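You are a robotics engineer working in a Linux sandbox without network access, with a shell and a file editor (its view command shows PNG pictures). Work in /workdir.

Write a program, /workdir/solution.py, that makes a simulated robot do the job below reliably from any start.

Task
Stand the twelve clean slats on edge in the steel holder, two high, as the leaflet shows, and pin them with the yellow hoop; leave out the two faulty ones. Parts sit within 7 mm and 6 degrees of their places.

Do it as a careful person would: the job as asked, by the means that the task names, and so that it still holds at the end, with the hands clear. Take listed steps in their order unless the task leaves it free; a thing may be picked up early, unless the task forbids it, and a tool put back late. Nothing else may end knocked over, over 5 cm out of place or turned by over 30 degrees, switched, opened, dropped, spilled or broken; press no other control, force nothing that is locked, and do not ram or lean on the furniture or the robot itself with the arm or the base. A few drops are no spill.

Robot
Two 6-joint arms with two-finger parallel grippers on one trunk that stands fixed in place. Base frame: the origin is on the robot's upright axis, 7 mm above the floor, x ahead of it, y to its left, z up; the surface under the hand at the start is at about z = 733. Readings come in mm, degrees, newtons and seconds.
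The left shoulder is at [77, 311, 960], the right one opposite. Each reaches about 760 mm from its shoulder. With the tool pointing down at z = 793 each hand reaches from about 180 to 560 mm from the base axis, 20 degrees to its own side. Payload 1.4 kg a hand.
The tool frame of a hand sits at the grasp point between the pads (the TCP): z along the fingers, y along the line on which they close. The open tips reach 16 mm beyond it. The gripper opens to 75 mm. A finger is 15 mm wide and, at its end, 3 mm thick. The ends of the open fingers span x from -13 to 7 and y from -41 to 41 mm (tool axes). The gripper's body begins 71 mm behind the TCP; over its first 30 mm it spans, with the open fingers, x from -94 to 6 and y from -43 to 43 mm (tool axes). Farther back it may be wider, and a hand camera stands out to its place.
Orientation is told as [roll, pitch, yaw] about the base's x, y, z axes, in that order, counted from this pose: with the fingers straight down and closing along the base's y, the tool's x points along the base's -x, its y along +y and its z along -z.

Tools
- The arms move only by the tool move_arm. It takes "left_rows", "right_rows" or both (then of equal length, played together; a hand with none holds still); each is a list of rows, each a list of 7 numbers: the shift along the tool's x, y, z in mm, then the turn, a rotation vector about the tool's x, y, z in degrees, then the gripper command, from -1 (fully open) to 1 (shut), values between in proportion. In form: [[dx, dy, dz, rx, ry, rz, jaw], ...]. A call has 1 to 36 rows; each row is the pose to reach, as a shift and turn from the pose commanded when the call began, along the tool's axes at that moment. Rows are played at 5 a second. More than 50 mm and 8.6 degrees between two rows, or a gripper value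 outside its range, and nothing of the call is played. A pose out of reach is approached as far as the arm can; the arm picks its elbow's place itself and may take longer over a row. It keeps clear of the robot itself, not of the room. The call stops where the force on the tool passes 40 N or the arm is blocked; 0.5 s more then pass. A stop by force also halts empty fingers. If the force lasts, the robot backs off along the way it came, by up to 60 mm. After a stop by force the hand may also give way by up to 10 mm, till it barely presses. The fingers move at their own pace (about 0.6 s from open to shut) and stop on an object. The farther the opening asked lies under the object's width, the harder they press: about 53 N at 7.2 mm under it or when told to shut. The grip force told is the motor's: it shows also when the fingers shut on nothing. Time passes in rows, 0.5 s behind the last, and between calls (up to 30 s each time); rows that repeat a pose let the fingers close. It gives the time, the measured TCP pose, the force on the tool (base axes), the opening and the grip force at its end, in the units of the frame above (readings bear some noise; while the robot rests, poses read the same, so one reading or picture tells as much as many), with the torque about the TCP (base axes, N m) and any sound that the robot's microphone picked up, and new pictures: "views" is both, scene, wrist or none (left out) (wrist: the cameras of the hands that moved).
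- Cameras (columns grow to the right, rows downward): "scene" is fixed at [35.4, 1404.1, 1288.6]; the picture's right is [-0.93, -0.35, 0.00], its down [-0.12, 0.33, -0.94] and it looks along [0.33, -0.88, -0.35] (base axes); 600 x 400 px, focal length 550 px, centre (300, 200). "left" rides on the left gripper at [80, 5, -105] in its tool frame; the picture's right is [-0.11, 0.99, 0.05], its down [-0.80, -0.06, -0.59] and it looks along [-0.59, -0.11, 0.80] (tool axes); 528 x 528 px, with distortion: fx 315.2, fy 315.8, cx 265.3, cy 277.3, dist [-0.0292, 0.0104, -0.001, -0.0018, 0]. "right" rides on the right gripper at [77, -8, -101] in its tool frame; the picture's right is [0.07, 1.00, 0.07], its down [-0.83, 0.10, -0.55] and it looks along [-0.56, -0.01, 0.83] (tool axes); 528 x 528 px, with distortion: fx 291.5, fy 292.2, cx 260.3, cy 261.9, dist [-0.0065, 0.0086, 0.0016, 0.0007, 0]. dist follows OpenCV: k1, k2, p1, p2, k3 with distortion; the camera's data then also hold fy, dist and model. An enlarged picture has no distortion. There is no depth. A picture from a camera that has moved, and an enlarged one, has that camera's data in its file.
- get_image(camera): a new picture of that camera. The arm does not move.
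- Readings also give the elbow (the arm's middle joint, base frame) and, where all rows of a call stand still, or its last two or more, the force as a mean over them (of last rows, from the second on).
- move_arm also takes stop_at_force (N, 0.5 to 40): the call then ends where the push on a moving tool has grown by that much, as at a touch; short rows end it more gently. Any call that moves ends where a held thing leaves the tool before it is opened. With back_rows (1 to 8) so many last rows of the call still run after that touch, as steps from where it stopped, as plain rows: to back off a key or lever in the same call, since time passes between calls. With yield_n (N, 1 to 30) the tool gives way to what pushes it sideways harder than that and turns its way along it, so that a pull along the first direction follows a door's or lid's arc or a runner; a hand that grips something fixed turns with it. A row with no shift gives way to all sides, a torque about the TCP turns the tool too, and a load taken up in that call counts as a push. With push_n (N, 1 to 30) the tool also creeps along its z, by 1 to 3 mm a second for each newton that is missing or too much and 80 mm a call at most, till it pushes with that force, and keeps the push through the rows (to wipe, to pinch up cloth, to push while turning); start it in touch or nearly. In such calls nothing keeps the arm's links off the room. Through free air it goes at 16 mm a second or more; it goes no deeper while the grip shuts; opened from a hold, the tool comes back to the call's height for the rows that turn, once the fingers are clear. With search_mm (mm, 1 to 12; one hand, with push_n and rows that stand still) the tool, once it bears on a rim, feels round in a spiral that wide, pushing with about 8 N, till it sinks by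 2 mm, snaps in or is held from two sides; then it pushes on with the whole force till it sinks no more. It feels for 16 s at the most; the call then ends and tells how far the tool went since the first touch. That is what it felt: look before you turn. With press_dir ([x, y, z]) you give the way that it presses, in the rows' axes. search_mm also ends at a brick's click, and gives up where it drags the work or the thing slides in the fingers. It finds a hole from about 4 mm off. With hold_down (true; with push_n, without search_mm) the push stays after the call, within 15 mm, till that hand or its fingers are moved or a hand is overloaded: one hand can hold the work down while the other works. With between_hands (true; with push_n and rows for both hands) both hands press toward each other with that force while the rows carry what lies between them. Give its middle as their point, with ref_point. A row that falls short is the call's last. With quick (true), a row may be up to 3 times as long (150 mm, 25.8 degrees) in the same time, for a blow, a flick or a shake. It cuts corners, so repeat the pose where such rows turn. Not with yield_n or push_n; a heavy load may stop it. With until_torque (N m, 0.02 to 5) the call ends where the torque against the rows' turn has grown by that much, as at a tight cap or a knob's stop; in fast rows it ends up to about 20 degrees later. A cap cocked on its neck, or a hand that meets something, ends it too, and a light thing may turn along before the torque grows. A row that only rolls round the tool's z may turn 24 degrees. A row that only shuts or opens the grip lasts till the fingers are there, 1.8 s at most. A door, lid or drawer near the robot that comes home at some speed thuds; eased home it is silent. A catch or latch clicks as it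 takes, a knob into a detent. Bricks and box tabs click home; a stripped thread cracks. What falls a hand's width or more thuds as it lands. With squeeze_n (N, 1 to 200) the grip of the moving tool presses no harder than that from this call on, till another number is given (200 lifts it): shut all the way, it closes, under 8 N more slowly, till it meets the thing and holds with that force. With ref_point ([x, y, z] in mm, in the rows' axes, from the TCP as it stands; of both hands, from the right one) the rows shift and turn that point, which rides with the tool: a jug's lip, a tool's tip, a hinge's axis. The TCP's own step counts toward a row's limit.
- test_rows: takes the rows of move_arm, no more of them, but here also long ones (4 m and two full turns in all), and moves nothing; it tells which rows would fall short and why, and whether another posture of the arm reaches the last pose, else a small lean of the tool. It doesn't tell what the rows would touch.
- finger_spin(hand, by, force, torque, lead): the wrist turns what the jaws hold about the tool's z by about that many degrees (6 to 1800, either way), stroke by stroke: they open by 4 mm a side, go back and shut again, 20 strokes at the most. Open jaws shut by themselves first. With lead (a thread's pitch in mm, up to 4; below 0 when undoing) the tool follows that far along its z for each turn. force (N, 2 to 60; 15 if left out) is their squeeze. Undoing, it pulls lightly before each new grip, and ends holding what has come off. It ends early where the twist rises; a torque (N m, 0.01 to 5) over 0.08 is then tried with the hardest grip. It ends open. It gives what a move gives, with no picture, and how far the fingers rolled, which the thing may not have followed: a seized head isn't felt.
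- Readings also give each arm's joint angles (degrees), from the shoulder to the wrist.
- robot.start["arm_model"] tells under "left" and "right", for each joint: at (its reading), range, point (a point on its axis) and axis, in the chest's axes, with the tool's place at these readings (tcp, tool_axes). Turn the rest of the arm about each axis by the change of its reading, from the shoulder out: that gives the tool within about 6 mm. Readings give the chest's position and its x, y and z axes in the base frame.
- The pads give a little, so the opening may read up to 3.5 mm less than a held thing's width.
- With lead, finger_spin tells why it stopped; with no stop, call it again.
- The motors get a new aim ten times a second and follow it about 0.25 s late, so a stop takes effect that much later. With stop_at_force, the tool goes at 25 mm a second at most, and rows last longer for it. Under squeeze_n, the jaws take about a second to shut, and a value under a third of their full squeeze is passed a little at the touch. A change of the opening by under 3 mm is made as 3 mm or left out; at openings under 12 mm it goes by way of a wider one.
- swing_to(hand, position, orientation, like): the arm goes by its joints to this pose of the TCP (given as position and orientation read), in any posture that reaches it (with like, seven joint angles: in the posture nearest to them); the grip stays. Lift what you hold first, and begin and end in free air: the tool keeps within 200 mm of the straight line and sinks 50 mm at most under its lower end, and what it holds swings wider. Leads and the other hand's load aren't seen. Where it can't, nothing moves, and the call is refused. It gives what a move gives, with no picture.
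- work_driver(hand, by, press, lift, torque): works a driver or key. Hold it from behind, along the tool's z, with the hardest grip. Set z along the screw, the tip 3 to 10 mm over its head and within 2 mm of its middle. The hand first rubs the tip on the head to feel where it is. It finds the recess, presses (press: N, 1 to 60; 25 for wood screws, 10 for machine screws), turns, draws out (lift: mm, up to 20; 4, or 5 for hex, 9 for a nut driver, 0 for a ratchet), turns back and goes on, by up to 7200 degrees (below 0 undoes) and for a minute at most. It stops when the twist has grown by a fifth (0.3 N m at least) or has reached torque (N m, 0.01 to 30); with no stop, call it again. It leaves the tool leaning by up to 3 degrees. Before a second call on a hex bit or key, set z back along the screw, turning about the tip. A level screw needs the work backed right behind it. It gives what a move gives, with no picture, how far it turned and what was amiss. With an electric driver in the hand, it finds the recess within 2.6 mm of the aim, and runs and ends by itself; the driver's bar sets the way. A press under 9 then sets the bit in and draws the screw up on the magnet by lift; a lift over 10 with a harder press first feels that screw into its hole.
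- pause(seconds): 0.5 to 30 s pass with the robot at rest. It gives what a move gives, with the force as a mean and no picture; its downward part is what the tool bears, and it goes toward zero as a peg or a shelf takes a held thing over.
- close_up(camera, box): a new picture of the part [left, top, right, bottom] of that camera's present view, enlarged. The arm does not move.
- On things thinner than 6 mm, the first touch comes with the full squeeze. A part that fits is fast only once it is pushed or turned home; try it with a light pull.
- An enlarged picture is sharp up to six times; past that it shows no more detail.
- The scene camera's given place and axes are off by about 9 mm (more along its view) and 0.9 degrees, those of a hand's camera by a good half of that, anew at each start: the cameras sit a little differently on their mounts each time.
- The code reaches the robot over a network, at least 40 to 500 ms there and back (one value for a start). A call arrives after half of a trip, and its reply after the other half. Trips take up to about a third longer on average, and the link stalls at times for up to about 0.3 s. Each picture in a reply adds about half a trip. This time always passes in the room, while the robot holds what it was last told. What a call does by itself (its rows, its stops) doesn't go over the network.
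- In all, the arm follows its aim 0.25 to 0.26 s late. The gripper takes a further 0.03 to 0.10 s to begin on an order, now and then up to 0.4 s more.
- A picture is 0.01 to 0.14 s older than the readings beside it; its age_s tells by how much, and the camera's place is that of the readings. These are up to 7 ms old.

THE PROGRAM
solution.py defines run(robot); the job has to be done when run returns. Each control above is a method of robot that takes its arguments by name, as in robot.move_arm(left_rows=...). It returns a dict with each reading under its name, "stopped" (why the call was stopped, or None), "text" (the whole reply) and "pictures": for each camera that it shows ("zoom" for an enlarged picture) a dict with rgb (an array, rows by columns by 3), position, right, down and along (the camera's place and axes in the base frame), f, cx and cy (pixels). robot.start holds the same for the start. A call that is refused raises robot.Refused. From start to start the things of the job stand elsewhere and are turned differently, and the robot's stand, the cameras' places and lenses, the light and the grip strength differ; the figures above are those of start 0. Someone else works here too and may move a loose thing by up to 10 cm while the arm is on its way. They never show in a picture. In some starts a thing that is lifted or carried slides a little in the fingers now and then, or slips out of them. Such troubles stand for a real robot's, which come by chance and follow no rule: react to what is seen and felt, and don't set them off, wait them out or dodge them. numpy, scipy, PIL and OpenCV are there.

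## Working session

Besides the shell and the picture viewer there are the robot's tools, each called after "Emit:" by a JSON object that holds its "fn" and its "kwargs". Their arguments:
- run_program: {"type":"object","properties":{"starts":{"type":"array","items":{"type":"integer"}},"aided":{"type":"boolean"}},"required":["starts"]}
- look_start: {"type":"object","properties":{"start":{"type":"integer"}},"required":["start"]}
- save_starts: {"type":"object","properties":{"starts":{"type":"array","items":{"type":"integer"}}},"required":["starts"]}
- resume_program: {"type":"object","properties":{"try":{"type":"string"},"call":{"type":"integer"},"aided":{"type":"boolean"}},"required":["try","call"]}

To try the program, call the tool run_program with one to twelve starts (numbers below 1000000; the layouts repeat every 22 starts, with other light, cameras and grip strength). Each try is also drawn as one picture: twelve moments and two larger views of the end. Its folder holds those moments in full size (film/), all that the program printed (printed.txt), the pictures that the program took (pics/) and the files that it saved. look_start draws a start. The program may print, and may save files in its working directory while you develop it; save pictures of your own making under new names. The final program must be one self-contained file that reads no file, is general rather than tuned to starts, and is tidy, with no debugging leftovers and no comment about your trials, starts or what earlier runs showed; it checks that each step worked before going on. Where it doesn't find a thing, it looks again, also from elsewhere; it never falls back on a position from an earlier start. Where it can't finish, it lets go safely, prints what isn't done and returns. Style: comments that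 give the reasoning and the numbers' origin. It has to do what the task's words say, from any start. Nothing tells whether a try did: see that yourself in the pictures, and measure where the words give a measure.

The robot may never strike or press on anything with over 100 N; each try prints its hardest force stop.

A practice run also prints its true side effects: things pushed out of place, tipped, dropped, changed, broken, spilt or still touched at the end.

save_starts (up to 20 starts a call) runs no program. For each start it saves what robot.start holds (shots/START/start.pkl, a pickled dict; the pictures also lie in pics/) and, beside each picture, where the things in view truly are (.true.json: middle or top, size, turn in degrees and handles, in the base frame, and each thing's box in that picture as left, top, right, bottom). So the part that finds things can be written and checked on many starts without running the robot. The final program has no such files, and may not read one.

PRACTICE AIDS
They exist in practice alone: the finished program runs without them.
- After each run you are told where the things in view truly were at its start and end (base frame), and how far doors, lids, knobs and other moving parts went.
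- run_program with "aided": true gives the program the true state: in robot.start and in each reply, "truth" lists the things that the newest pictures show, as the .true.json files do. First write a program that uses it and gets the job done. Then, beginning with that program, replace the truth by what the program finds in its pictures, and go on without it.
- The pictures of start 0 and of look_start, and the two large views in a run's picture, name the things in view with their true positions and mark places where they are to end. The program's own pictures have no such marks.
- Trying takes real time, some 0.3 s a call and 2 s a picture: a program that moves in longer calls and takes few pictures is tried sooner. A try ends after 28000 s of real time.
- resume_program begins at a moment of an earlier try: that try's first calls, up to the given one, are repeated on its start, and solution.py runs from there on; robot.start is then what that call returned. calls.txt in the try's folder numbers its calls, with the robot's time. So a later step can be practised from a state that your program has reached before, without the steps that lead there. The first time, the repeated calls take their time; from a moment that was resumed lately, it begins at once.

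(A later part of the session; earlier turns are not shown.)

```bash
cd /workdir && cat src/d_*.py src/e_*.py
```

```text
# ---------------------------------------------------------------------------
# The survey: where things are, and how wrong the arms' readings are
# ---------------------------------------------------------------------------

# The size of the errors that the robot's description allows: joints' zeros, foot, camera's mount.
ERROR_SIZES = np.r_[spread(0.7 * DEG, 2.5), spread((12, 3, 4), (0.3, 0.8, 0.3)), spread((4, 4, 10), 0.5)]
NUDGE_SIZE = spread(0.35, 0.06)             # what that model misses in one view
ON_BENCH = spread((30, 30, 0.01), (0.01, 0.01, 15))     # how a thing on a level top can move


class Scene:
    """What is known of the bench. Its frame is the base frame, levelled to the bench's top."""

    def __init__(self):
        self.bench_z = 740.0                # a first guess only: the task gives about 733 +- 10
        self.scale = 1.0
        self.loose = []                     # slats on the bench, the faulty ones too
        self.stack = []                     # slats in the holder, in the leaflet's order
        self.astray = []                    # slats that have left their place and haven't been seen since
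        self.borrowed = {}                  # the first poses of slats that were set aside
        self.holder = self.hoop = None
        self.block = []
        self.surveyed = False

    def fixtures(self):
        return self.block + [box for thing in (self.holder, self.hoop) if thing for box in thing.boxes()]

    def obstacles(self, *but):
        """Boxes round all the job's things but those named."""
        things = (self.holder, self.hoop, *self.loose, *self.stack)
        return self.block + [box for thing in things if thing and thing not in but for box in thing.boxes()]

    def bench(self):
        return placed(shift(z=self.bench_z), [((0, -2000, -100), (2000, 2000, 0))])

    def unsurveyed(self):
        """Where a passing hand has no business: the row of tins and the leaning leaflet behind
        the holder, or, till the survey is done, the whole middle up to the hoop's height."""
        if not self.surveyed:
            return placed(shift(z=self.bench_z), [((280, -250, 0), (2000, 350, 185))])
        return (placed(self.holder.pose @ shift(285) @ turn(Y, 27 * DEG), [((0, -200, 0), (100, 400, 320))])
                + placed(self.holder.pose, [((355, -2000, 0), (600, 2000, 130))]))

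    def find_slats(self, views, sure=0.6):
        """The slats that the views show lying flat on the bench and that aren't known yet, surest first."""
        k, tried, found = self.scale, [], {}
        screens = self.obstacles(*self.loose)
        for top in slat_candidates(views, self.bench_z + THICK * k, WIDTH * k, LENGTH * k, screens):
            slat = Slat(top @ shift(z=-THICK / 2 * k), k)
            if overlap(slat, [*self.loose, *found]) > 0.15 or overlap(slat, tried) > 0.8:
                continue
            tried.append(Slat(slat.pose, k))
            share = agreement(fit(slat, views, ON_BENCH, screens=screens), 25) if sure else 1
            if share > sure and overlap(slat, [*self.loose, *found]) <= 0.15:
                found[slat] = share
        return sorted(found, key=found.get, reverse=True)

    def missing(self):
        return 14 - len(self.loose) - len(self.stack)

    def faulty(self):
        """Knots cover 15 % of a faulty slat's top and stain 40 %; a clean one shows under 1 %."""
        return [slat for slat in sorted(self.loose + self.astray, key=lambda slat: -slat.flaw)[:2] if slat.flaw > 0.05]

    def lose(self, thing):
        """Note that a thing isn't where it was."""
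        if thing is self.hoop:
            self.hoop = None
        elif thing not in self.astray:
            self.loose, self.stack = ([slat for slat in slats if slat is not thing] for slats in (self.loose, self.stack))
            self.astray.append(thing)

    def admit(self, seen, views):
        """Note a slat that has turned up. If any are astray, it's the one that it looks most like."""
        seen.flaw = flaw(seen, views, self.obstacles(*self.loose))
        slat = min(self.astray, key=lambda slat: abs(slat.flaw - seen.flaw), default=seen)
        self.astray = [other for other in self.astray if other is not slat]
        slat.pose, slat.lying = seen.pose, seen.lying
        self.loose.append(slat)

    def update_slats(self, views):
        """Note the slats that the views show to be gone, and those that have turned up on the bench."""
        for slat in self.loose:
            found = [Edges(view, slat, self.obstacles(slat)).find(3) for view in views]
            if sum(len(edges.found) for edges in found) > 60 and agreement(found) < 0.55:
                self.lose(slat)
        for slat in self.find_slats(views)[:self.missing()] if self.missing() else []:
            self.admit(slat, views)

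    def find_fallen_slat(self, views):
        """A slat that has fallen may lie flat or on edge, on top of anything, and somewhat aslant."""
        k, screens, shares = self.scale, self.obstacles(), {None: 0.55}
        ways = (WIDTH, THICK, 0), (THICK, WIDTH, 90 * DEG)
        for level in (0, 10, THICK, BEARER_Z, 45, 60, BEARER_Z + WIDTH, 98, BEARER_Z + 2 * WIDTH):
            for across, high, roll in ways:
                tried = []
                for top in slat_candidates(views, self.bench_z + (level + high) * k, across * k, LENGTH * k, screens):
                    slat = Slat(top @ shift(z=-high / 2 * k) @ turn(X, roll), k)
                    if len(tried) < 4 and overlap(slat, tried) < 0.8 and slat.room(screens) > 3:
                        tried.append(copy(slat))
                        fit(slat, views, spread(10, 4), (10, 6, 3), screens)
                        slat.lying = False
                        share = agreement(fit(slat, views, spread(3, 3), (3, 2), screens), 100)
                        shares[slat] = share * (slat.room(screens + self.bench()) > 5)
            if max(shares.values()) > 0.7:
                break
        return max(shares, key=shares.get)

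    def yellow_lumps(self, views):
        """Lumps of points over the bench that look yellow from nearly every side, largest first."""
        axes = np.arange(-290, 331, 6), np.arange(-650, 801, 6), np.arange(4, 190, 6)
        points = apply(self.holder.pose, np.stack(grid(*axes), -1))
        masks = {view: np.float32(is_yellow(view.rgb)) for view in views}
        count = sum(view.sample(view.project(points)[0].reshape(len(axes[0]), -1, 2), mask * view.clear)
                    for view, mask in masks.items())
        index, votes, voters = np.flatnonzero(count > 1.5), 0, 0
        for view, mask in masks.items():
            pixels, zoom = view.project(points[index])
            seen = view.sees(pixels) & (zoom > 0.4) & ~hidden(view.eye, points[index], self.obstacles())
            columns, rows = np.clip(pixels, 0, np.subtract(view.size, 1)).round().astype(int).T
            votes = votes + seen * (ndimage.distance_transform_edt(mask == 0)[rows, columns] < 1 + 3 * zoom)
            voters = voters + seen
        solid = np.zeros(len(points), bool)
        solid[index] = votes > 0.7 * (voters + 1)
        # Parts up to 17 cells apart are one lump: the black sleeve cuts the hoop in two.
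        labels = ndimage.label(ndimage.maximum_filter(solid.reshape(*map(len, axes)), 17))[0].ravel() * solid
        sizes = np.bincount(labels[solid], minlength=1)
        return [points[labels == label] for label in np.argsort(-sizes)[:3] if sizes[label] > 40]

    def find_fallen_hoop(self, views):
        """A yellow lump gives the hoop's middle and its plane; the turn in that is tried out against its edges."""
        screens = self.obstacles()
        for lump in self.yellow_lumps(views):
            axes = np.linalg.svd(lump - lump.mean(0), full_matrices=False)[2].T
            frame = shift(*axes @ np.percentile(lump @ axes, (2, 98), axis=0).mean(0))
            frame[:3, :3] = axes * np.linalg.det(axes)
            near, trials = [view for view in views if view.sees(view.project(lump)[0]).mean() > 0.6], {}
            for pose in frame @ turn(Z, np.arange(0, 360, 6) * DEG) @ turn(X, 90 * DEG) @ shift(z=75 * self.scale):
                hoop, poses = Hoop(pose, self.scale), shift(*grid(*[np.arange(-16, 17, 4)] * 3)) @ pose
                score = sum(contrast(Edges(view, hoop, screens), poses, 3) for view in near) + np.zeros(len(poses))
                hoop.pose, trials[hoop] = poses[np.argmax(score)], score.max()
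            shares = {hoop: agreement(fit(hoop, near or views, spread(10, 8), (12, 8, 5, 3, 2), screens), 100)
                      for hoop in sorted(trials, key=trials.get)[-4:]}
            if max(shares.values()) > 0.5:
                return max(shares, key=shares.get)
        return None

    def align(self, view, degrees):
        """Turn a new view, by up to `degrees`, so that the known slats fall on those in it."""
        angles = np.linspace(-degrees, degrees, 15) * DEG
        nudges = np.stack(grid([0], [0], [0], angles, angles, angles[[3, 7, 11]]), -1)
        back = view.pose @ inv(view.pose @ to_pose(nudges))
        score = sum(contrast(Edges(view, slat), back @ slat.pose, 5) for slat in self.loose)
        view.nudge = nudges[np.argmax(score * (1 - 0.1 * (norm(nudges, axis=1) / angles[-1]) ** 2))]
        view.locate()
        for reach in (12, 8, 5, 3):
            found = [Edges(view, slat).find(reach) for slat in self.loose]
            for _ in range(3):
                points, misfit, gradient = map(np.concatenate, zip(*[edges.misfit() for edges in found]))
                weight = np.concatenate([edges.found for edges in found]) / (1 + (5 * misfit / reach) ** 2)
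                rows, prior = -step_gradient(view.pose, points, gradient), spread(2 * degrees, degrees / 2) ** -2
                view.nudge = view.nudge - np.linalg.solve(np.diag(prior) + rows.T @ (rows * weight[:, None]),
                                                          prior * view.nudge + rows.T @ (weight * misfit))
                view.locate()

    def register(self, view, screens):
        """Move a view so that it shows the holder's holes where they are known to be."""
        seen = copy(self.holder)
        if agreement(fit(seen, [view], spread((2, 2, 1), (0.01, 0.01, 0.5)), (5, 3, 2), screens)) > 0.5:
            view.nudge = to_step(inv(view.pose) @ self.holder.pose @ inv(seen.pose) @ view.pose)
            view.locate()

    def adjust(self, arms, views, reaches):
        """Fit all unknowns to all edges at once: both arms' errors, the bench's height, the scale,
        each thing's place and each view's nudge. The links' lengths give the unit of length."""
        things = self.loose + ([self.holder] if self.holder else [])
        sizes = np.r_[ERROR_SIZES, ERROR_SIZES, 15, 0.06, np.tile([100, 100, 1], len(things)),
                      np.tile(NUDGE_SIZE, len(views))]
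        first_thing, first_view = 38, 38 + 3 * len(things)
        for reach in reaches:
            found = [(v, t, Edges(view, thing, [] if thing is self.holder else self.fixtures()).find(reach))
                     for v, view in enumerate(views) for t, thing in enumerate(things)]
            found = [(v, t, edges) for v, t, edges in found if edges.found.sum() > 0.4 * max(len(edges.found), 10)]
            for _ in range(2):
                now = np.r_[arms[0].errors.ravel(), arms[1].errors.ravel(), self.bench_z - 740, self.scale - 1,
                            np.zeros(3 * len(things)), np.concatenate([view.nudge for view in views])]
                weights, pull = np.diag(sizes ** -2), now / sizes ** 2
                for v, t, edges in found:
                    view, thing = edges.view, edges.thing
                    points, misfit, gradient = edges.misfit()
                    by_camera = -step_gradient(view.pose, points, gradient)
                    rows = np.c_[-step_gradient(np.eye(4), points, gradient) @ joint_steps(view.frames, 0).T,
                                 -step_gradient(view.arm.base, points, gradient), by_camera, gradient[:, Z],
                                 ((points - [*thing.middle[:2], self.bench_z]) * gradient).sum(1) / self.scale,
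                                 step_gradient(thing.pose, points, gradient)[:, [0, 1, 5]], by_camera]
                    index = np.r_[18 * arms.index(view.arm) + np.arange(18), 36, 37,
                                  first_thing + 3 * t + np.arange(3), first_view + 6 * v + np.arange(6)]
                    weight = edges.found / 0.5 ** 2 / (1 + (5 * misfit / reach) ** 2)
                    weights[np.ix_(index, index)] += rows.T @ (rows * weight[:, None])
                    pull[index] += rows.T @ (weight * misfit)
                change = -np.linalg.solve(weights, pull)
                for arm, part in zip(arms, change[:36].reshape(2, 3, 6)):
                    arm.errors = arm.errors + part
                self.bench_z += change[36]
                self.scale += change[37]
                for thing, (x, y, angle) in zip(things, change[first_thing:first_view].reshape(-1, 3)):
                    thing.pose, thing.scale = thing.pose @ shift(x, y) @ turn(Z, angle), self.scale
                    thing.pose[Z, 3] = self.bench_z + (0 if thing is self.holder else THICK / 2 * self.scale)
                for view, part in zip(views, change[first_view:].reshape(-1, 6)):
                    view.nudge = view.nudge + part
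                    view.locate()

    def find_hoop(self, views):
        """Try the upright hoop everywhere in the middle of the bench against the yellow in the views."""
        x, y, angle = grid(np.arange(280, 640, 8), np.arange(-250, 450, 8), np.arange(-30, 31, 10) * DEG)
        poses = shift(x, y, self.bench_z + PARKED_Z * self.scale) @ turn(Z, angle)
        points = apply(poses, Hoop.spine[Hoop.spine[:, 0, Z] > -110, 0][::3] * self.scale)
        score = 0.0
        for view in views:
            yellow = np.float32(is_yellow(view.rgb))
            pixels = view.project(points)[0]
            score = score + (view.sample(pixels, cv2.GaussianBlur(yellow, (0, 0), 5)) * view.sees(pixels)).sum(1)
        hoop = Hoop(poses[np.argmax(score)], self.scale)
        if agreement(fit(hoop, views, ON_BENCH, screens=placed(hoop.pose, [BLOCK_BOX], self.scale)), 40) > 0.35:
            self.hoop, self.block = hoop, placed(hoop.pose, [BLOCK_BOX], self.scale)

    def find_holder(self, views):
        """Look on the bearers' level for two dark spots in grey, as far apart as the hoop's legs."""
        plan = Plan(views, self.bench_z + BEARER_Z * self.scale, 1.5, (220, -350), (720, 350))
        total, count = 0.0, 0.0
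        for rgb, seen in plan.layers:
            grey = cv2.GaussianBlur(rgb.mean(-1), (0, 0), 1.3)
            round_it = cv2.morphologyEx(grey, cv2.MORPH_CLOSE, np.ones((1, 15)))
            round_it = np.minimum(round_it, cv2.morphologyEx(grey, cv2.MORPH_CLOSE, np.ones((15, 1))))
            near = cv2.blur(rgb, (11, 11))
            seen = ndimage.binary_erosion(seen, iterations=5)
            total = total + seen * (near[..., 0] < 1.25 * near[..., 2]) * (round_it - grey) / (round_it + 10)
            count = count + seen
        score = np.float32(total / (count + 1))
        rows, columns = np.nonzero((score > 0.08) & (score == cv2.dilate(score, np.ones((9, 9)))))
        spots = [(score[r, c], plan.low + plan.cell * np.array([c, r])) for r, c in zip(rows, columns)]
        pairs = [(min(a, b), *(near + far) / 2, np.arctan2(*(far - near)[::-1]))
                 for a, near in spots for b, far in spots
                 if abs(norm(far - near) - 2 * LEG_X * self.scale) < 6 and unit(far - near)[X] > 0.7]
        for _, x, y, angle in sorted(pairs, reverse=True)[:3]:
            holder = Holder(shift(x, y, self.bench_z) @ turn(Z, angle), self.scale)
            if agreement(fit(holder, views, ON_BENCH, (4, 3, 2)), 40) > 0.5:
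                self.holder = holder
                return


# ---------------------------------------------------------------------------
# Keeping clear: the arms are balls (x, y, z, radius), everything else is boxes
# ---------------------------------------------------------------------------

LINK_BALLS = {1: np.array([(0, 0, z, 38) for z in np.linspace(0, 264, 7)]),
              2: np.array([(x, 0, 60, 34) for x in np.linspace(40, 245, 6)]),
              3: np.array([(35, 0, 45, 30), (74, 0, 60, 42)])}
BODY_BALLS = np.array([(x, y, -80, 11) for x, y in zip(*grid(np.linspace(-85, -2, 5), np.linspace(-34, 34, 4)))]
                      + [(-44, 0, z, 31) for z in (-115, -145, -175)] + [(x, 0, -121, 8) for x in (5, 25, 45, 60)])
TRUNK = placed(np.eye(4), [((-60, -455, 790), (163, 455, 856)), ((-35, -35, 850), (35, 35, 1600)),
                           ((15, 255, 850), (105, 345, 930)), ((15, -345, 850), (105, -255, 930))])
MARGIN = 16.0                               # on the way: the tool cuts corners and sags by up to 10 mm


def finger_balls(opening):
    balls = []
    for z in (14.5, 11, 7, 2, -4, -11, -20, -31, -44, -58):
        least, thick = (np.interp(-z, -FINGER[:, 0], FINGER[:, i]) for i in (1, 2))
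        for x, side in zip(*grid(np.linspace(least + thick / 2, 7 - thick / 2, 3 + (z < -10)), (-1, 1))):
            balls.append((x, side * (opening + thick) / 2, z, thick / 2))
    return np.array(balls)


def moved(pose, balls):
    points = apply(pose, balls[:, :3])
    return np.concatenate([points, np.broadcast_to(balls[:, 3:], points.shape[:-1] + (1,))], -1)


def hand_balls(arm, opening=None):
    camera = [*apply(arm.told_mount, (0, 0, -14)), 23]
    return np.vstack([finger_balls(arm.opening if opening is None else opening), BODY_BALLS, camera])


def arm_balls(arm, q, opening=None, load=True):
    frames = chain(arm.base, q)
    parts = [moved(frames[link], balls) for link, balls in LINK_BALLS.items()]
    parts.append(moved(frames[-1], hand_balls(arm, opening)))
    if load and arm.held:
        parts.append(moved(frames[-1] @ arm.in_hand, arm.held.balls * arm.held.scale))
    return np.concatenate(parts, -2)


def hand_boxes(arm):
    """The hand as a screen before the other camera."""
    half = arm.opening / 2
    boxes = [((x, -half - thick, z), (8, half + thick, front)) for front, (z, x, thick) in zip(FINGER[:, 0], FINGER[1:])]
    return placed(arm.tool, boxes + [((-94, -43, -200), (8, 43, -70))])


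def gap(balls, boxes):
    """The least distance between each set of balls and the boxes."""
    return (distance(balls[..., :3], boxes) - balls[..., 3]).min(-1)


def gap_between(a, b):
    """The least distance between two sets of balls."""
    p, q = a[..., :3], np.swapaxes(b[..., :3], -1, -2)
    squares = (p ** 2).sum(-1, keepdims=True) + (q ** 2).sum(-2, keepdims=True) - 2 * p @ q
    return (np.sqrt(abs(squares)) - a[..., 3:] - b[..., None, :, 3]).min((-1, -2))


def lack(value, wanted):
    """A cost: 0 where `value` is as large as wanted, growing to 1 where it is zero."""
    return np.maximum(1 - value / wanted, 0) ** 2


class Options:
    """Ways to do a step, as arrays of equal length; indexing picks among them."""

    def __init__(self, **arrays):
        vars(self).update(arrays)

    def __len__(self):
        return len(self.cost)

    def __getitem__(self, index):
        return Options(**{name: values[index] for name, values in vars(self).items()})

    def best(self, count=None):
        return self[np.argsort(self.cost)[:count]]

    def in_reach(self, arm, *tools):
        """The options whose tool poses the arm reaches, with the joint angles of the first as `q`."""
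        solved = [arm.solve(tool) for tool in tools]
        room = np.min([room for _, room in solved], 0)
        bend = np.min([q[:, 2] for q, _ in solved], 0) - STRAIGHT
        self.q, self.cost = solved[0][0], self.cost + 2 * lack(room, 8) + 5 * lack(bend, 60 * DEG)
        self.cost += arm.whim * CHANCE.random(len(self))
        return self[room > 2]


class Mover(Rig):
    """The robot, finding its way among the things of the scene."""

    def __init__(self, robot):
        super().__init__(robot)
        self.scene = Scene()

    def clearance(self, arm, q, opening=None, alone=False):
        """How far the arm and its load would be from everything else (if `alone`, but the other arm)."""
        upper_arm, rest = np.split(arm_balls(arm, q, opening), [len(LINK_BALLS[1])], -2)
        hand = rest[..., len(LINK_BALLS[2]):, :]
        boxes = self.scene.obstacles(arm.held) + self.scene.bench() + self.scene.unsurveyed() + TRUNK
        least = np.minimum(gap(rest, boxes), gap_between(upper_arm, hand))
        return least if alone else np.minimum(least, self.apart(arm, q, self.other(arm).q, opening))

    def apart(self, arm, q, other_q, opening=None):
        """The room between the arms. The robot itself keeps them up to 30 mm off each other's links."""
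        both = arm_balls(arm, q, opening), arm_balls(self.other(arm), other_q)
        for balls in both:
            balls[..., :len(LINK_BALLS[1]) + len(LINK_BALLS[2]), 3] += 18
            balls[..., :sum(map(len, LINK_BALLS.values())), 3] += 12
        return gap_between(*both)

    def route(self, arm, goal, margin):
        """A joint path to `goal` that keeps `margin` mm clear, as far as its ends allow: straight if
        that will do, else by way of two poses over its ends, else by way of any two. Or None."""
        ends, opening = np.array([arm.q, goal]), max(arm.opening, 37.5 * (1 - arm.jaw))
        at_ends = self.clearance(arm, ends, opening) - 2
        rises = sorted(zip(*grid(*[(0, 40, 90, 150, 220)] * 2)), key=sum)
        lean_back = np.array([0, -1, 0.2, 0.5, 0, 0]) / 400         # raises the hand by about a mm
        detours = [detour for rise in rises for detour in (arm.solve(shift(z=rise) @ arm.tool_at(ends))[0],
                                                           ends + np.outer(rise, lean_back))]
        scatter = np.random.default_rng(0).normal(size=(4, len(detours), 2, 6)) * [1, 1, 1, 2, 2, 3] * DEG
        detours += [detour for size, changes in zip((3, 6, 11, 18), scatter) for detour in detours + size * changes]
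        for detour in detours:
            stations = np.vstack([ends[0], np.clip(detour, *(LIMITS + arm.errors[0])), goal])
            stations[1:3, 2] = np.maximum(stations[1:3, 2], np.minimum(ends[:, 2], STRAIGHT + 35 * DEG))
            path = pace({arm: stations}, 12, 3)[arm]
            steps = np.arange(len(path))
            wanted = np.minimum(at_ends[0] + (steps + 1) * margin / 24, at_ends[1] + steps[::-1] * margin / 24)
            if all((self.clearance(arm, path[some], opening) > np.minimum(wanted[some], margin)).all()
                   for some in (steps[::6], steps)):
                return path
        return None

    def travel(self, arm, tool, make_way=True):
        """Go to a pose through free air. The other arm makes way if it must and has nothing to hold."""
        goal, other = arm.solve(tool)[0], self.other(arm)
        if make_way and not other.held:
            if self.apart(arm, goal, other.q) > 2 * MARGIN:
                with suppress(NoWay, Crowded):
                    return self.travel(arm, tool, False)
            self.park(other)
        for margin in (1.5 * MARGIN, 0.7 * MARGIN):
            path = self.route(arm, goal, margin)
            if path is not None:
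                return self.follow({arm: path})
        raise NoWay(f"the {arm.name} arm finds no clear way")

    def park(self, arm):
        self.travel(arm, tool_pose((300, 380 * arm.side, 1020), (0, -15, 0)), make_way=False)

    def view_from(self, arm, points, direction, away, screens=(), other_tool=None, unlike=()):
        """Take a camera to where it sees `points`, from about `direction` and about `away` mm off, from
        another side than the views `unlike`, and leaving room for the other hand to go on to `other_tool`."""
        other = self.other(arm)
        other_q = other.q if other_tool is None else other.solve(other_tool)[0]
        bearing, rise, far, spin = grid(np.arange(0, 360, 15) * DEG, np.arange(15, 90, 12) * DEG,
                                        (0.85, 1, 1.3, 1.7), np.arange(0, 360, 20) * DEG)
        eyes = shift(*points.mean(0)) @ turn(Z, bearing) @ turn(Y, -90 * DEG - rise) @ shift(z=-far * away)
        # The camera's free band lies 15 degrees ahead of the tool's z; beyond it come the fingers.
        tools = eyes @ turn(Z, spin) @ inv(shift(*arm.mount[:3, 3]) @ turn(Y, -15 * DEG))
        askew = np.arccos(np.clip(-eyes[:, :3, Z] @ unit(np.array(direction)), -1, 1))
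        options = Options(tool=tools, eye=eyes[:, None, :3, 3], cost=askew / (30 * DEG) + 2 * abs(np.log(far)))
        for view in unlike:
            options.cost += 10 * lack(norm(eyes[:, :3, Z] + unit(view.eye - points.mean(0)), axis=1), 0.9)
        options = options.in_reach(arm, tools)
        options.cost += abs(options.q - arm.q).max(1) / (150 * DEG)
        options = options.best(900)
        self.set_jaw(arm, 75)
        lens = View(arm, self.robot.start["pictures"][arm.name], arm.told_mount)
        seen = lens.sees(lens.project(apply(arm.tool @ inv(options.tool), points))[0])
        seen &= ~hidden(options.eye, points + 0 * options.eye, [*screens, *hand_boxes(other)])
        options.cost -= 8 * seen.mean(1)
        options, tries = options.best(), 0
        for first in range(0, len(options), 30):
            some = options[first:first + 30]
            clear = np.minimum(self.clearance(arm, some.q, 75), self.apart(arm, some.q, other_q, 75)) > 2 * MARGIN
            if clear.any() and tries < 5:
                tries += 1
                with suppress(NoWay):
                    return self.travel(arm, some.tool[clear][0])
        raise NoWay(f"the {arm.name} camera finds no place to look from")
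```

```bash
cd /workdir && cat src/f_*.py src/g_*.py
```

```text
# ---------------------------------------------------------------------------
# Looking round
# ---------------------------------------------------------------------------

# Poses of the left tool (the right one's are mirrored), high over the bench. They turn the wrist
# every way, so that its errors can be told apart: first over the arm's own side, then over the middle.
OWN_SIDE = [(350, 350, 1040, 0, -15, 0), (440, 350, 1020, 0, -20, 0), (380, 300, 990, 15, -25, 45),
            (270, 450, 990, -40, 20, 70), (240, 300, 1010, -40, 0, 90), (420, 485, 980, 5, -15, -55),
            (465, 410, 980, 10, -25, -80), (400, 380, 1000, 45, 25, -70), (260, 260, 1050, 30, -20, -95)]
MIDDLE = [(425, 120, 1000, 45, 25, -70), (360, 0, 1010, 0, -28, -65), (380, 80, 1010, 0, -20, -15),
          (250, -50, 980, -5, -30, 0), (370, -50, 1000, -30, 25, 35), (340, 40, 1000, -45, 25, 55)]
SLIDE = spread((12, 0.4, 6), (0.3, 8, 0.3))     # how a thing can move between the pads, in the tool's axes


def calibrate_alone(arms, views):
    """Find one arm's errors roughly, with the slats on its side as the pattern. Gives what it saw."""
    scene = Scene()
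    for count, view in enumerate(views, 1):
        view.locate()
        view.mask_hand(8)
        if len(scene.loose) < 3:
            # A camera 6 degrees off draws the slats askew, so take them on trust and square them up.
            scene.loose += scene.find_slats([view], sure=0)
            scene.adjust(arms, [view], (14, 10, 7, 5, 3))
            scene.loose = []
        else:
            scene.align(view, 7 if count < 8 else 3)
            scene.adjust(arms, views[:count], (6, 3))
        if count < 3 or len(scene.loose) < 6:
            scene.loose += scene.find_slats([view], sure=0.7)
            scene.adjust(arms, views[:count], (5, 3))
    return scene


class Surveyor(Mover):

    def take_views(self, arm, poses):
        views = []
        self.set_jaw(arm, 75)
        for x, y, z, roll, pitch, yaw in poses + arm.whim * CHANCE.uniform(-1, 1, np.shape(poses)) * [15, 25, 0, 4, 4, 8]:
            with suppress(NoWay, Crowded):
                self.travel(arm, tool_pose((x, y * arm.side, z), (roll * arm.side, pitch, yaw * arm.side)))
                views.append(self.look(arm))
        self.park(arm)
        return views

    def survey(self):
        """Calibrate both arms and find the slats, the holder and the hoop."""
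        scene, views = Scene(), []
        self.scene = scene
        self.park(self.right)
        for arm in self.arms:
            arm.errors = np.zeros((3, 6))
            own = self.take_views(arm, OWN_SIDE)
            seen = calibrate_alone(self.arms, own)
            scene.loose += [slat for slat in seen.loose if slat.middle[Y] * arm.side > 0]
            scene.bench_z, scene.scale = seen.bench_z, seen.scale
            views += own
        scene.adjust(self.arms, views, (6, 6, 4, 3))
        for arm in self.arms:
            for view in self.take_views(arm, MIDDLE):
                scene.align(view, 2)
                views.append(view)
        scene.adjust(self.arms, views, (6, 4, 3))
        for view in views:
            view.mask_hand()
        scene.find_hoop(views)
        scene.find_holder(views)
        scene.loose = []
        scene.loose = scene.find_slats(views)[:14]
        if not (scene.holder and scene.hoop and len(scene.loose) >= 12):
            raise Trouble(f"the survey shows {len(scene.loose)} slats, {'the' if scene.holder else 'no'} holder "
                          f"and {'the' if scene.hoop else 'no'} hoop")
        scene.adjust(self.arms, views, (3, 2, 2))
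        for slat in scene.loose:
            slat.flaw = flaw(slat, views, scene.fixtures())
        scene.surveyed = True
        if scene.missing():
            self.look_again()

    def look_again(self):
        """Bring the things' places up to date, looking from more places while any is missing."""
        scene, views = self.scene, []
        for poses in (OWN_SIDE, MIDDLE):
            for arm in self.arms:
                self.park(self.other(arm))
                views += self.take_views(arm, poses)
            scene.update_slats(views)
            if scene.hoop and not scene.missing():
                return
        scene.hoop = scene.hoop or scene.find_fallen_hoop(views)
        while scene.missing() and (slat := scene.find_fallen_slat(views)):
            scene.admit(slat, views)

    def sight(self, arm, slat):
        """Check from just above that a slat is still there. Gives the shift from where it was to where
        it shows now: the readings of a nearly straight arm are up to 25 mm further off."""
        view, screens = self.look(arm), self.scene.obstacles(slat)
        x, y, z = grid(np.arange(-108, 109, 6), np.arange(-27, 28, 3), (-5, 0, 5))
        poses = slat.pose @ shift(x, y, z)
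        score = contrast(Edges(view, slat, screens), poses, 2.5) - (abs(x) + abs(y) + abs(z)) / 20
        seen = copy(slat)
        seen.pose = poses[np.argmax(score)]
        found = fit(seen, [view], spread((3, 5, 3), (0.2, 0.2, 1)), (5, 3, 2), screens)
        if agreement(found) < 0.55 or norm(seen.middle - slat.middle) > 32:
            self.scene.lose(slat)
            raise Trouble("the slat isn't where it was")
        return shift(*seen.middle - slat.middle)

    def measure_held(self, arm, views):
        """Find how the held thing sits between the pads now: it may have slid."""
        thing, screens = arm.held, self.scene.obstacles(arm.held) + hand_boxes(arm)
        freedom = (SLIDE.reshape(2, 3) @ arm.in_hand[:3, :3] ** 2).ravel()
        thing.pose = arm.tool @ arm.in_hand
        x, z, pitch = grid(np.arange(-32, 33, 4), np.arange(-6, 13, 3), np.arange(-24, 25, 1.5) * DEG)
        slid = arm.tool @ shift(x, 0, z) @ turn(Y, pitch) @ arm.in_hand
        score = sum(contrast(Edges(view, thing, screens), slid, 2.5) for view in views) - abs(x) / 20
        results = []
        for doubt, thing.pose in ((0, thing.pose), (3.5, slid[np.argmax(score)])):
            found = fit(thing, views, freedom, (5, 3, 2), screens)
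            results.append((sum(edges.agree().sum() for edges in found) - doubt, agreement(found), thing.pose))
        _, share, thing.pose = max(results, key=lambda result: result[0])
        if share < 0.35:
            thing.pose = arm.tool @ arm.in_hand
            return False
        arm.in_hand = inv(arm.tool) @ thing.pose
        return True


# ---------------------------------------------------------------------------
# A slat's way: one hand picks it up across its width and holds it out; the other takes it
# by its upper edge and stands it in the holder. No wrist could roll it alone this near the bench.
# ---------------------------------------------------------------------------

ON_EDGE = turn(X, 90 * DEG)                 # a slat's own frame in an upright one
SLAT_POINTS = np.stack(grid((-165, -150, -50, 50, 150, 165), (-24, 24), (-10, 10)), -1)     # to have in view


def grip_pose(along, pitch, tips):
    """The tool astride a bar that runs along x: pointing ahead by `pitch`, its lowest corner at z = `tips`."""
    return shift(along, 0, tips + TIP_Z * np.cos(pitch) + 5 * abs(np.sin(pitch))) @ turn(Y, -pitch) @ DOWN


def seated(in_hand, axis):
    """A pose in the hand once the pads have centred it and squared its `axis` to themselves."""
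    normal = in_hand[:3, axis] * np.sign(in_hand[Y, axis])
    pose = to_pose(np.r_[0, 0, 0, np.cross(normal, [0, 1, 0])]) @ in_hand
    return shift(y=-pose[Y, 3]) @ pose


def lower_balls(arm, q, opening):
    """The balls of the forearm and the empty hand."""
    return arm_balls(arm, q, opening, load=False)[..., len(LINK_BALLS[1]):, :]


class Stacker(Surveyor):

    def pick_options(self, arm, slat, pose):
        """Grips across a slat that lies flat. Beside the hoop or the stack the hand leans away from them."""
        k = self.scene.scale
        flip, along, pitch, lean = grid((0, np.pi), np.arange(-130, 131, 10) * k, np.arange(-20, 41, 5) * DEG,
                                        np.array([0, -10, 10]) * DEG)
        grip = grip_pose(along, pitch, (3 if slat.lying else 6) - THICK / 2 * k)
        pose = pose @ turn(Z, flip)
        tool = pose @ shift(z=(WIDTH / 2 * k + 4) * abs(lean)) @ turn(X, lean) @ grip
        return self.with_room(arm, slat, WIDTH, Options(pose=pose, along=along, grip=grip, tool=tool,
                                                        cost=(along / 65) ** 2 + (pitch / (45 * DEG)) ** 2 + (lean != 0)))

    def edge_options(self, arm, slat, places):
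        """Grips on a slat that has come to stand on edge; it can go to one of the `places` as it is."""
        flip, place = grid((0, np.pi), np.arange(len(places)))
        pose, places = slat.pose @ turn(Y, flip), places[place.astype(int)]
        return self.with_room(arm, slat, THICK, Options(pose=pose, place=place.astype(int), cost=places.cost,
                                                        tool=pose @ inv(ON_EDGE) @ places.grip))

    def with_room(self, arm, slat, width, options):
        """The grips that the arm reaches and that have room to `spare` beside the fingers, best first."""
        options, opening = options.in_reach(arm, options.tool, options.tool @ shift(z=-50)), width * self.scene.scale
        balls = lower_balls(arm, options.q, opening)
        above = lower_balls(arm, arm.solve(options.tool @ shift(z=-45))[0], opening)
        options.spare = gap(np.concatenate([balls, (balls + above) / 2, above], 1), self.scene.obstacles(slat) + TRUNK)
        options.cost += 10 * lack(options.spare, 14)
        clear = (gap(balls, self.scene.bench()) > 0) & (gap(balls[:, -1:], self.scene.bench()) > 3)
        return options[(options.spare > 4) & clear].best()

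    def slot(self, index):
        """The upright frame of a place in the stack."""
        (layer, place), k = divmod(index, 6), self.scene.scale
        return self.scene.holder.pose @ shift((STOP_X - LENGTH / 2) * k - 1, (POST_Y - THICK * (place + 0.5)) * k,
                                              (BEARER_Z + WIDTH * (layer + 0.5)) * k)

    def offset(self, x, y, z):
        """A shift along the holder's axes."""
        return shift(*self.scene.holder.pose[:3, :3] @ [x, y, z])

    def place_options(self, arm, index):
        """A finger must fit between the slat and the one before. Its outer face slopes by 11 degrees,
        so a slat that leans out by 12 can have its foot in place. Let go, it rights itself: it
        would tip over only beyond atan(19 / 45) = 23 degrees."""
        k = self.scene.scale
        along, pitch, lean, extra = grid(np.arange(-130, 41, 10) * k, np.arange(0, 51, 5) * DEG,
                                         np.array([12] if index == 11 else [12, 6, 0]) * DEG,
                                         (0, 7, 14) if index % 6 < 2 else (0,))
        out = extra + np.maximum(0, (index % 6 > 0) * 8.5 - WIDTH * k * np.sin(lean))
        foot = shift(0, -THICK / 2 * k, -WIDTH / 2 * k)
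        stand = self.slot(index) @ shift(y=-out) @ foot @ turn(X, lean) @ inv(foot)
        grip = grip_pose(along, pitch, WIDTH / 2 * k - 15)
        options = Options(along=along, out=out, stand=stand, grip=grip,
                          cost=(along / 70) ** 2 + (pitch / (45 * DEG)) ** 2 + (out > 0) + out / 10)
        options = options.in_reach(arm, stand @ grip, self.offset(-20, -20, 55) @ stand @ grip)
        balls = lower_balls(arm, options.q, THICK * k + 4)
        options.spare = np.minimum(gap(balls, self.scene.fixtures() + TRUNK), gap(balls[:, -1:], self.scene.obstacles()))
        options.cost += 6 * lack(options.spare, 10)
        return options[options.spare > 3].best()

    def pair_up(self, giver, picks, places):
        """The cheapest pick and place whose grips leave room for each other, or None."""
        taker, k = self.other(giver), self.scene.scale
        giving, taking = hand_balls(giver, WIDTH * k + 10), hand_balls(taker, THICK * k + 14)
        cost = picks.cost[:, None] + places.cost
        apart = np.argwhere(abs(picks.along[:, None] - places.along) > 42)
        for i, j in apart[np.argsort(cost[tuple(apart.T)])[:400]]:
            if gap_between(moved(turn(X, 90 * DEG * taker.side) @ picks.grip[i], giving),
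                           moved(places.grip[j], taking)) > 14:
                return picks[i], places[j]
        return None

    def shut_on(self, arm, width):
        """Shut the fingers and check that they met something that wide; the pads give by up to 3.5 mm."""
        self.grip(arm, 0)
        if arm.opening > width * self.scene.scale + 0.5:
            self.grip(arm, 0)
        if not -4.5 < arm.opening - width * self.scene.scale < 2.5:
            raise Trouble(f"the {arm.name} fingers shut to {arm.opening} mm")

    def pick(self, arm, slat, way):
        scene = self.scene
        axis, width = (Z, THICK) if slat.on_edge else (Y, WIDTH)
        # The spare room is shared out: half inside the fingers, half outside.
        self.set_jaw(arm, width * scene.scale + np.clip(way.spare, 6, 22))
        self.travel(arm, way.tool @ shift(z=-50))
        error = self.sight(arm, slat)
        tool = error @ way.tool
        self.settle(arm, tool @ shift(z=-24), (5, np.clip(way.spare / 5, 1, 3), 5), tool, 4)
        self.line(arm, tool, mm=12)
        if arm.tool[Z, 3] > tool[Z, 3] + 2.5:
            self.line(arm, tool, touching=True)
        if arm.tool[Z, 3] > tool[Z, 3] + 7:
            raise Trouble("a finger came down on something")
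        self.shut_on(arm, width)
        scene.loose.remove(slat)
        slat.lying = False
        arm.held, arm.in_hand = slat, seated(inv(arm.tool) @ error @ way.pose, axis)
        self.line(arm, shift(z=12) @ tool @ shift(z=-25))

    def meeting(self, giver, grip):
        """Where the hands meet, as the slat's upright frame: low, and over bare bench in case it falls."""
        taker, scene = self.other(giver), self.scene
        x, y, z, yaw, pitch, roll = grid(np.arange(330, 560, 45), np.arange(-280, 281, 40), np.arange(70, 280, 40),
                                         np.array([-25, 0, 25]) * DEG, np.array([-15, 0]) * DEG,
                                         np.array([30, 45, 60]) * DEG)
        pose = shift(x, y, scene.bench_z + z) @ turn(Z, yaw) @ turn(Y, pitch) @ turn(X, -roll * taker.side)
        giving = pose @ turn(X, 90 * DEG * taker.side) @ inv(giver.in_hand)
        below = apply(pose, [(-130, 0, 0), (0, 0, 0), (130, 0, 0)]) * [1, 1, 0] + [0, 0, scene.bench_z + 5]
        cost = (z / 100 + abs(yaw) + 2 * abs(pitch) + abs(roll - 45 * DEG)
                + 2 * lack(np.maximum(distance(below, scene.fixtures()), 0), 60).mean(1)
                + 0.5 * lack(np.maximum(distance(below, scene.obstacles()), 0), 60).mean(1))
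        options = Options(pose=pose, cost=cost).in_reach(giver, giving, giving @ shift(z=-45))
        options.q_giver = options.q
        options = options.in_reach(taker, options.pose @ grip, options.pose @ grip @ shift(z=-55)).best()
        for first in range(0, len(options), 30):
            some = options[first:first + 30]
            clear = ((self.clearance(giver, some.q_giver, 70, alone=True) > MARGIN + 6)
                     & (self.clearance(taker, some.q, 50, alone=True) > MARGIN + 6))
            if clear.any():
                return some.pose[clear][0]
        raise Trouble("the hands find no place to meet")

    def hand_over(self, giver, grip):
        taker, slat, k = self.other(giver), giver.held, self.scene.scale
        upright = turn(X, -90 * DEG * taker.side)
        pose = self.meeting(giver, grip)
        self.travel(giver, pose @ inv(giver.in_hand @ upright))
        self.set_jaw(taker, THICK * k + 22)
        self.travel(taker, pose @ grip @ shift(z=-55))
        expected = giver.tool @ giver.in_hand
        if not self.measure_held(giver, [self.look(taker)]):
            raise Trouble("the slat that is held out can't be made out")
        # Its ends hardly show from here, and the hands must keep their distance: ignore a lengthwise slide.
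        giver.in_hand = giver.in_hand @ shift((inv(slat.pose) @ expected)[X, 3])
        tool = giver.tool @ giver.in_hand @ upright @ grip
        self.settle(taker, tool, (4, 2.5, 1.5), tool, 4)
        self.shut_on(taker, THICK)
        taker.held, taker.in_hand = slat, seated(inv(taker.tool) @ giver.tool @ giver.in_hand @ upright @ ON_EDGE, Z)
        giver.held = None
        self.grip(giver, WIDTH * k + 18)
        self.line(giver, giver.tool @ shift(z=-45))

    def place(self, arm, way):
        scene, slat, other = self.scene, arm.held, self.other(arm)
        stand = way.stand @ ON_EDGE
        above = self.offset(-20, -20, 55) @ stand
        if (above - other.tool)[Y, 3] * other.side > 170:       # the other arm reaches across: don't shut it in
            self.park(other)
        self.travel(arm, above @ inv(arm.in_hand))
        self.view_from(other, apply(above, SLAT_POINTS * scene.scale), (-0.2, other.side, 1), 270, scene.fixtures(),
                       stand @ inv(arm.in_hand))
        if not self.measure_held(arm, [self.look(other)]):
            raise Trouble("the slat over the holder can't be made out")
        tool = stand @ inv(arm.in_hand)
        self.line(arm, self.offset(-6, -5, 9) @ tool)
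        self.settle(arm, self.offset(-1, -2, 4) @ tool, (2.5, 2, 2), scene.holder.pose, 3)
        if not way.out:     # the slat's foot closes up the row; one slat slides at about its weight, 1.3 N
            self.line(arm, self.offset(1.5, 0.5, 3) @ tool, force=scene.holder.pose[:3, :3] @ [1, 1.5, 0])
        self.line(arm, self.offset(2, -0.3, -2) @ tool, mm=5, touching=True)
        if arm.tool[Z, 3] > tool[Z, 3] + 1.5:
            self.line(arm, self.offset(1, -1, -3) @ tool, touching=True)
        self.grip(arm, THICK * scene.scale + 3.5)
        arm.held = None
        slat.pose = self.slot(len(scene.stack)) @ shift(y=-way.out) @ ON_EDGE
        scene.stack.append(slat)
        self.line(arm, shift(z=12) @ tool, self.offset(-3, 0, 26) @ tool, self.offset(-20, -20, 55) @ tool, mm=9)

    def push_options(self, arm, start, end):
        """Tool poses that put the shut fingers' tips at `start`, free to go on to `end` with nothing
        but the tips touching."""
        bearing, tilt, yaw = grid(np.arange(0, 360, 15) * DEG, np.arange(15, 61, 7.5) * DEG, np.arange(0, 360, 15) * DEG)
        tool = shift(*start) @ turn(Z, bearing) @ turn(Y, -tilt) @ turn(Z, yaw - bearing) @ DOWN @ shift(z=-TIP_Z)
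        options = Options(tool=tool, cost=(tilt / (60 * DEG)) ** 2 + 2 * (tool[:, :3, X] @ unit(end - start)) ** 2)
        options = options.in_reach(arm, shift(*end - start) @ tool, tool, shift(z=25) @ tool @ shift(z=-25)).best(600)
        balls = lower_balls(arm, options.q, 0)
        back = norm(balls[..., :3] - end, axis=-1)
        room = distance(balls[..., :3], self.scene.obstacles() + self.scene.bench() + TRUNK) - balls[..., 3]
        options.spare = np.where(back > 18, room / np.minimum(back, 70), 1).min(1)
        options.cost += 6 * lack(options.spare, 0.25)
        return options[options.spare > 0.05].best()

    def push(self, index, spot, axis, force):
        """Push a standing slat home along an axis of the holder, at a `spot` of its upright frame."""
        slat, slot = self.scene.stack[index], self.slot(index)
        way_in = slot[:3, axis]
        stroke = (slot[:3, 3] - slat.middle) @ way_in
        was, slat.pose = slat.pose, shift(*stroke * way_in) @ slat.pose
        end = apply(slat.pose @ inv(ON_EDGE), np.multiply(spot, self.scene.scale)) - 3 * way_in
        ways = {arm: self.push_options(arm, end - (stroke + 9) * way_in, end) for arm in self.arms}
        slat.pose = was
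        arm = min(self.arms, key=lambda arm: ways[arm].cost.min(initial=np.inf))
        if not len(ways[arm]):
            raise Trouble("no hand gets at the slat to push it home")
        tool = ways[arm].tool[0]
        clear = shift(z=25) @ tool @ shift(z=-25)
        self.set_jaw(arm, 0)
        self.travel(arm, clear)
        self.settle(arm, tool, (4, 3, 1.5), slot, 4)
        self.line(arm, shift(*(stroke + 10) * way_in) @ tool, mm=5, force=force * way_in)
        self.line(arm, shift(z=6) @ tool, clear, mm=12, touching=True)

    def inspect(self, index):
        """Look at a slat in the holder from the open side. Gives its step from its place, or None."""
        scene, slat = self.scene, self.scene.stack[index]
        # Edges along which it meets other slats don't show.
        seams = [(pose, half + [-3, 1.5, 1.5]) for other in scene.stack if other is not slat for pose, half in other.boxes()]
        x, y, yaw = grid(np.arange(-40, 9, 4), np.arange(-36, 9, 2), np.arange(-8, 8.1, 1) * DEG)
        poses = self.slot(index) @ shift(x, y) @ turn(Z, yaw) @ ON_EDGE
        # It can't be inside its neighbour, nor, in the upper row, out beyond the lower one.
        outmost = -40 if index < 6 else -THICK * (11.5 - index)
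        poses = poses[(y + 100 * abs(yaw) < 7) & (y > outmost)]
        for direction in ((-0.2, -1, 1), (-0.7, -1, 0.7), (0.2, -0.6, 1)):
            self.view_from(self.right, apply(slat.pose, SLAT_POINTS * scene.scale), direction, 270, scene.fixtures())
            view, hand = self.look(self.right), hand_boxes(self.left)
            # The holes in the same picture make the measure free of the camera's own error.
            fit(scene.holder, [view], spread((1, 1, 0.1), (0.01, 0.01, 0.5)), (3, 2), scene.obstacles(scene.holder) + hand)
            seen, screens = copy(slat), scene.fixtures() + hand + seams
            score = contrast(Edges(view, slat, screens), poses, 2.5) - norm(poses[:, :3, 3] - slat.middle, axis=1) / 20
            seen.pose = poses[np.argmax(score)]
            share = agreement(fit(seen, [view], spread((10, 0.5, 10), (0.3, 3, 0.3)), (5, 3, 2), screens), 20)
            off = to_step(inv(self.slot(index)) @ seen.pose @ inv(ON_EDGE))
            if share > 0.55 and outmost < off[Y] < 5:
                slat.pose = seen.pose
                return off
        return None

    def true_up(self, index):
        """Check a slat, and push it home if need be: the hoop's legs pass only 3.5 mm from a tight row."""
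        for attempt in range(3):
            off = self.inspect(index)
            if off is None:
                raise Trouble(f"slat {index + 1} doesn't stand in its place")
            if off[X] < -5:
                self.push(index, (-LENGTH / 2, 0, -5), X, 2 + attempt)
            elif -off[Y] + 100 * abs(off[5]) > 1.6 + attempt:
                # Low down, or the slat would tip before it slides.
                self.push(index, (0, -THICK / 2, 8 - WIDTH / 2), Y, 2.5 + 2 * attempt)
            else:
                return
```

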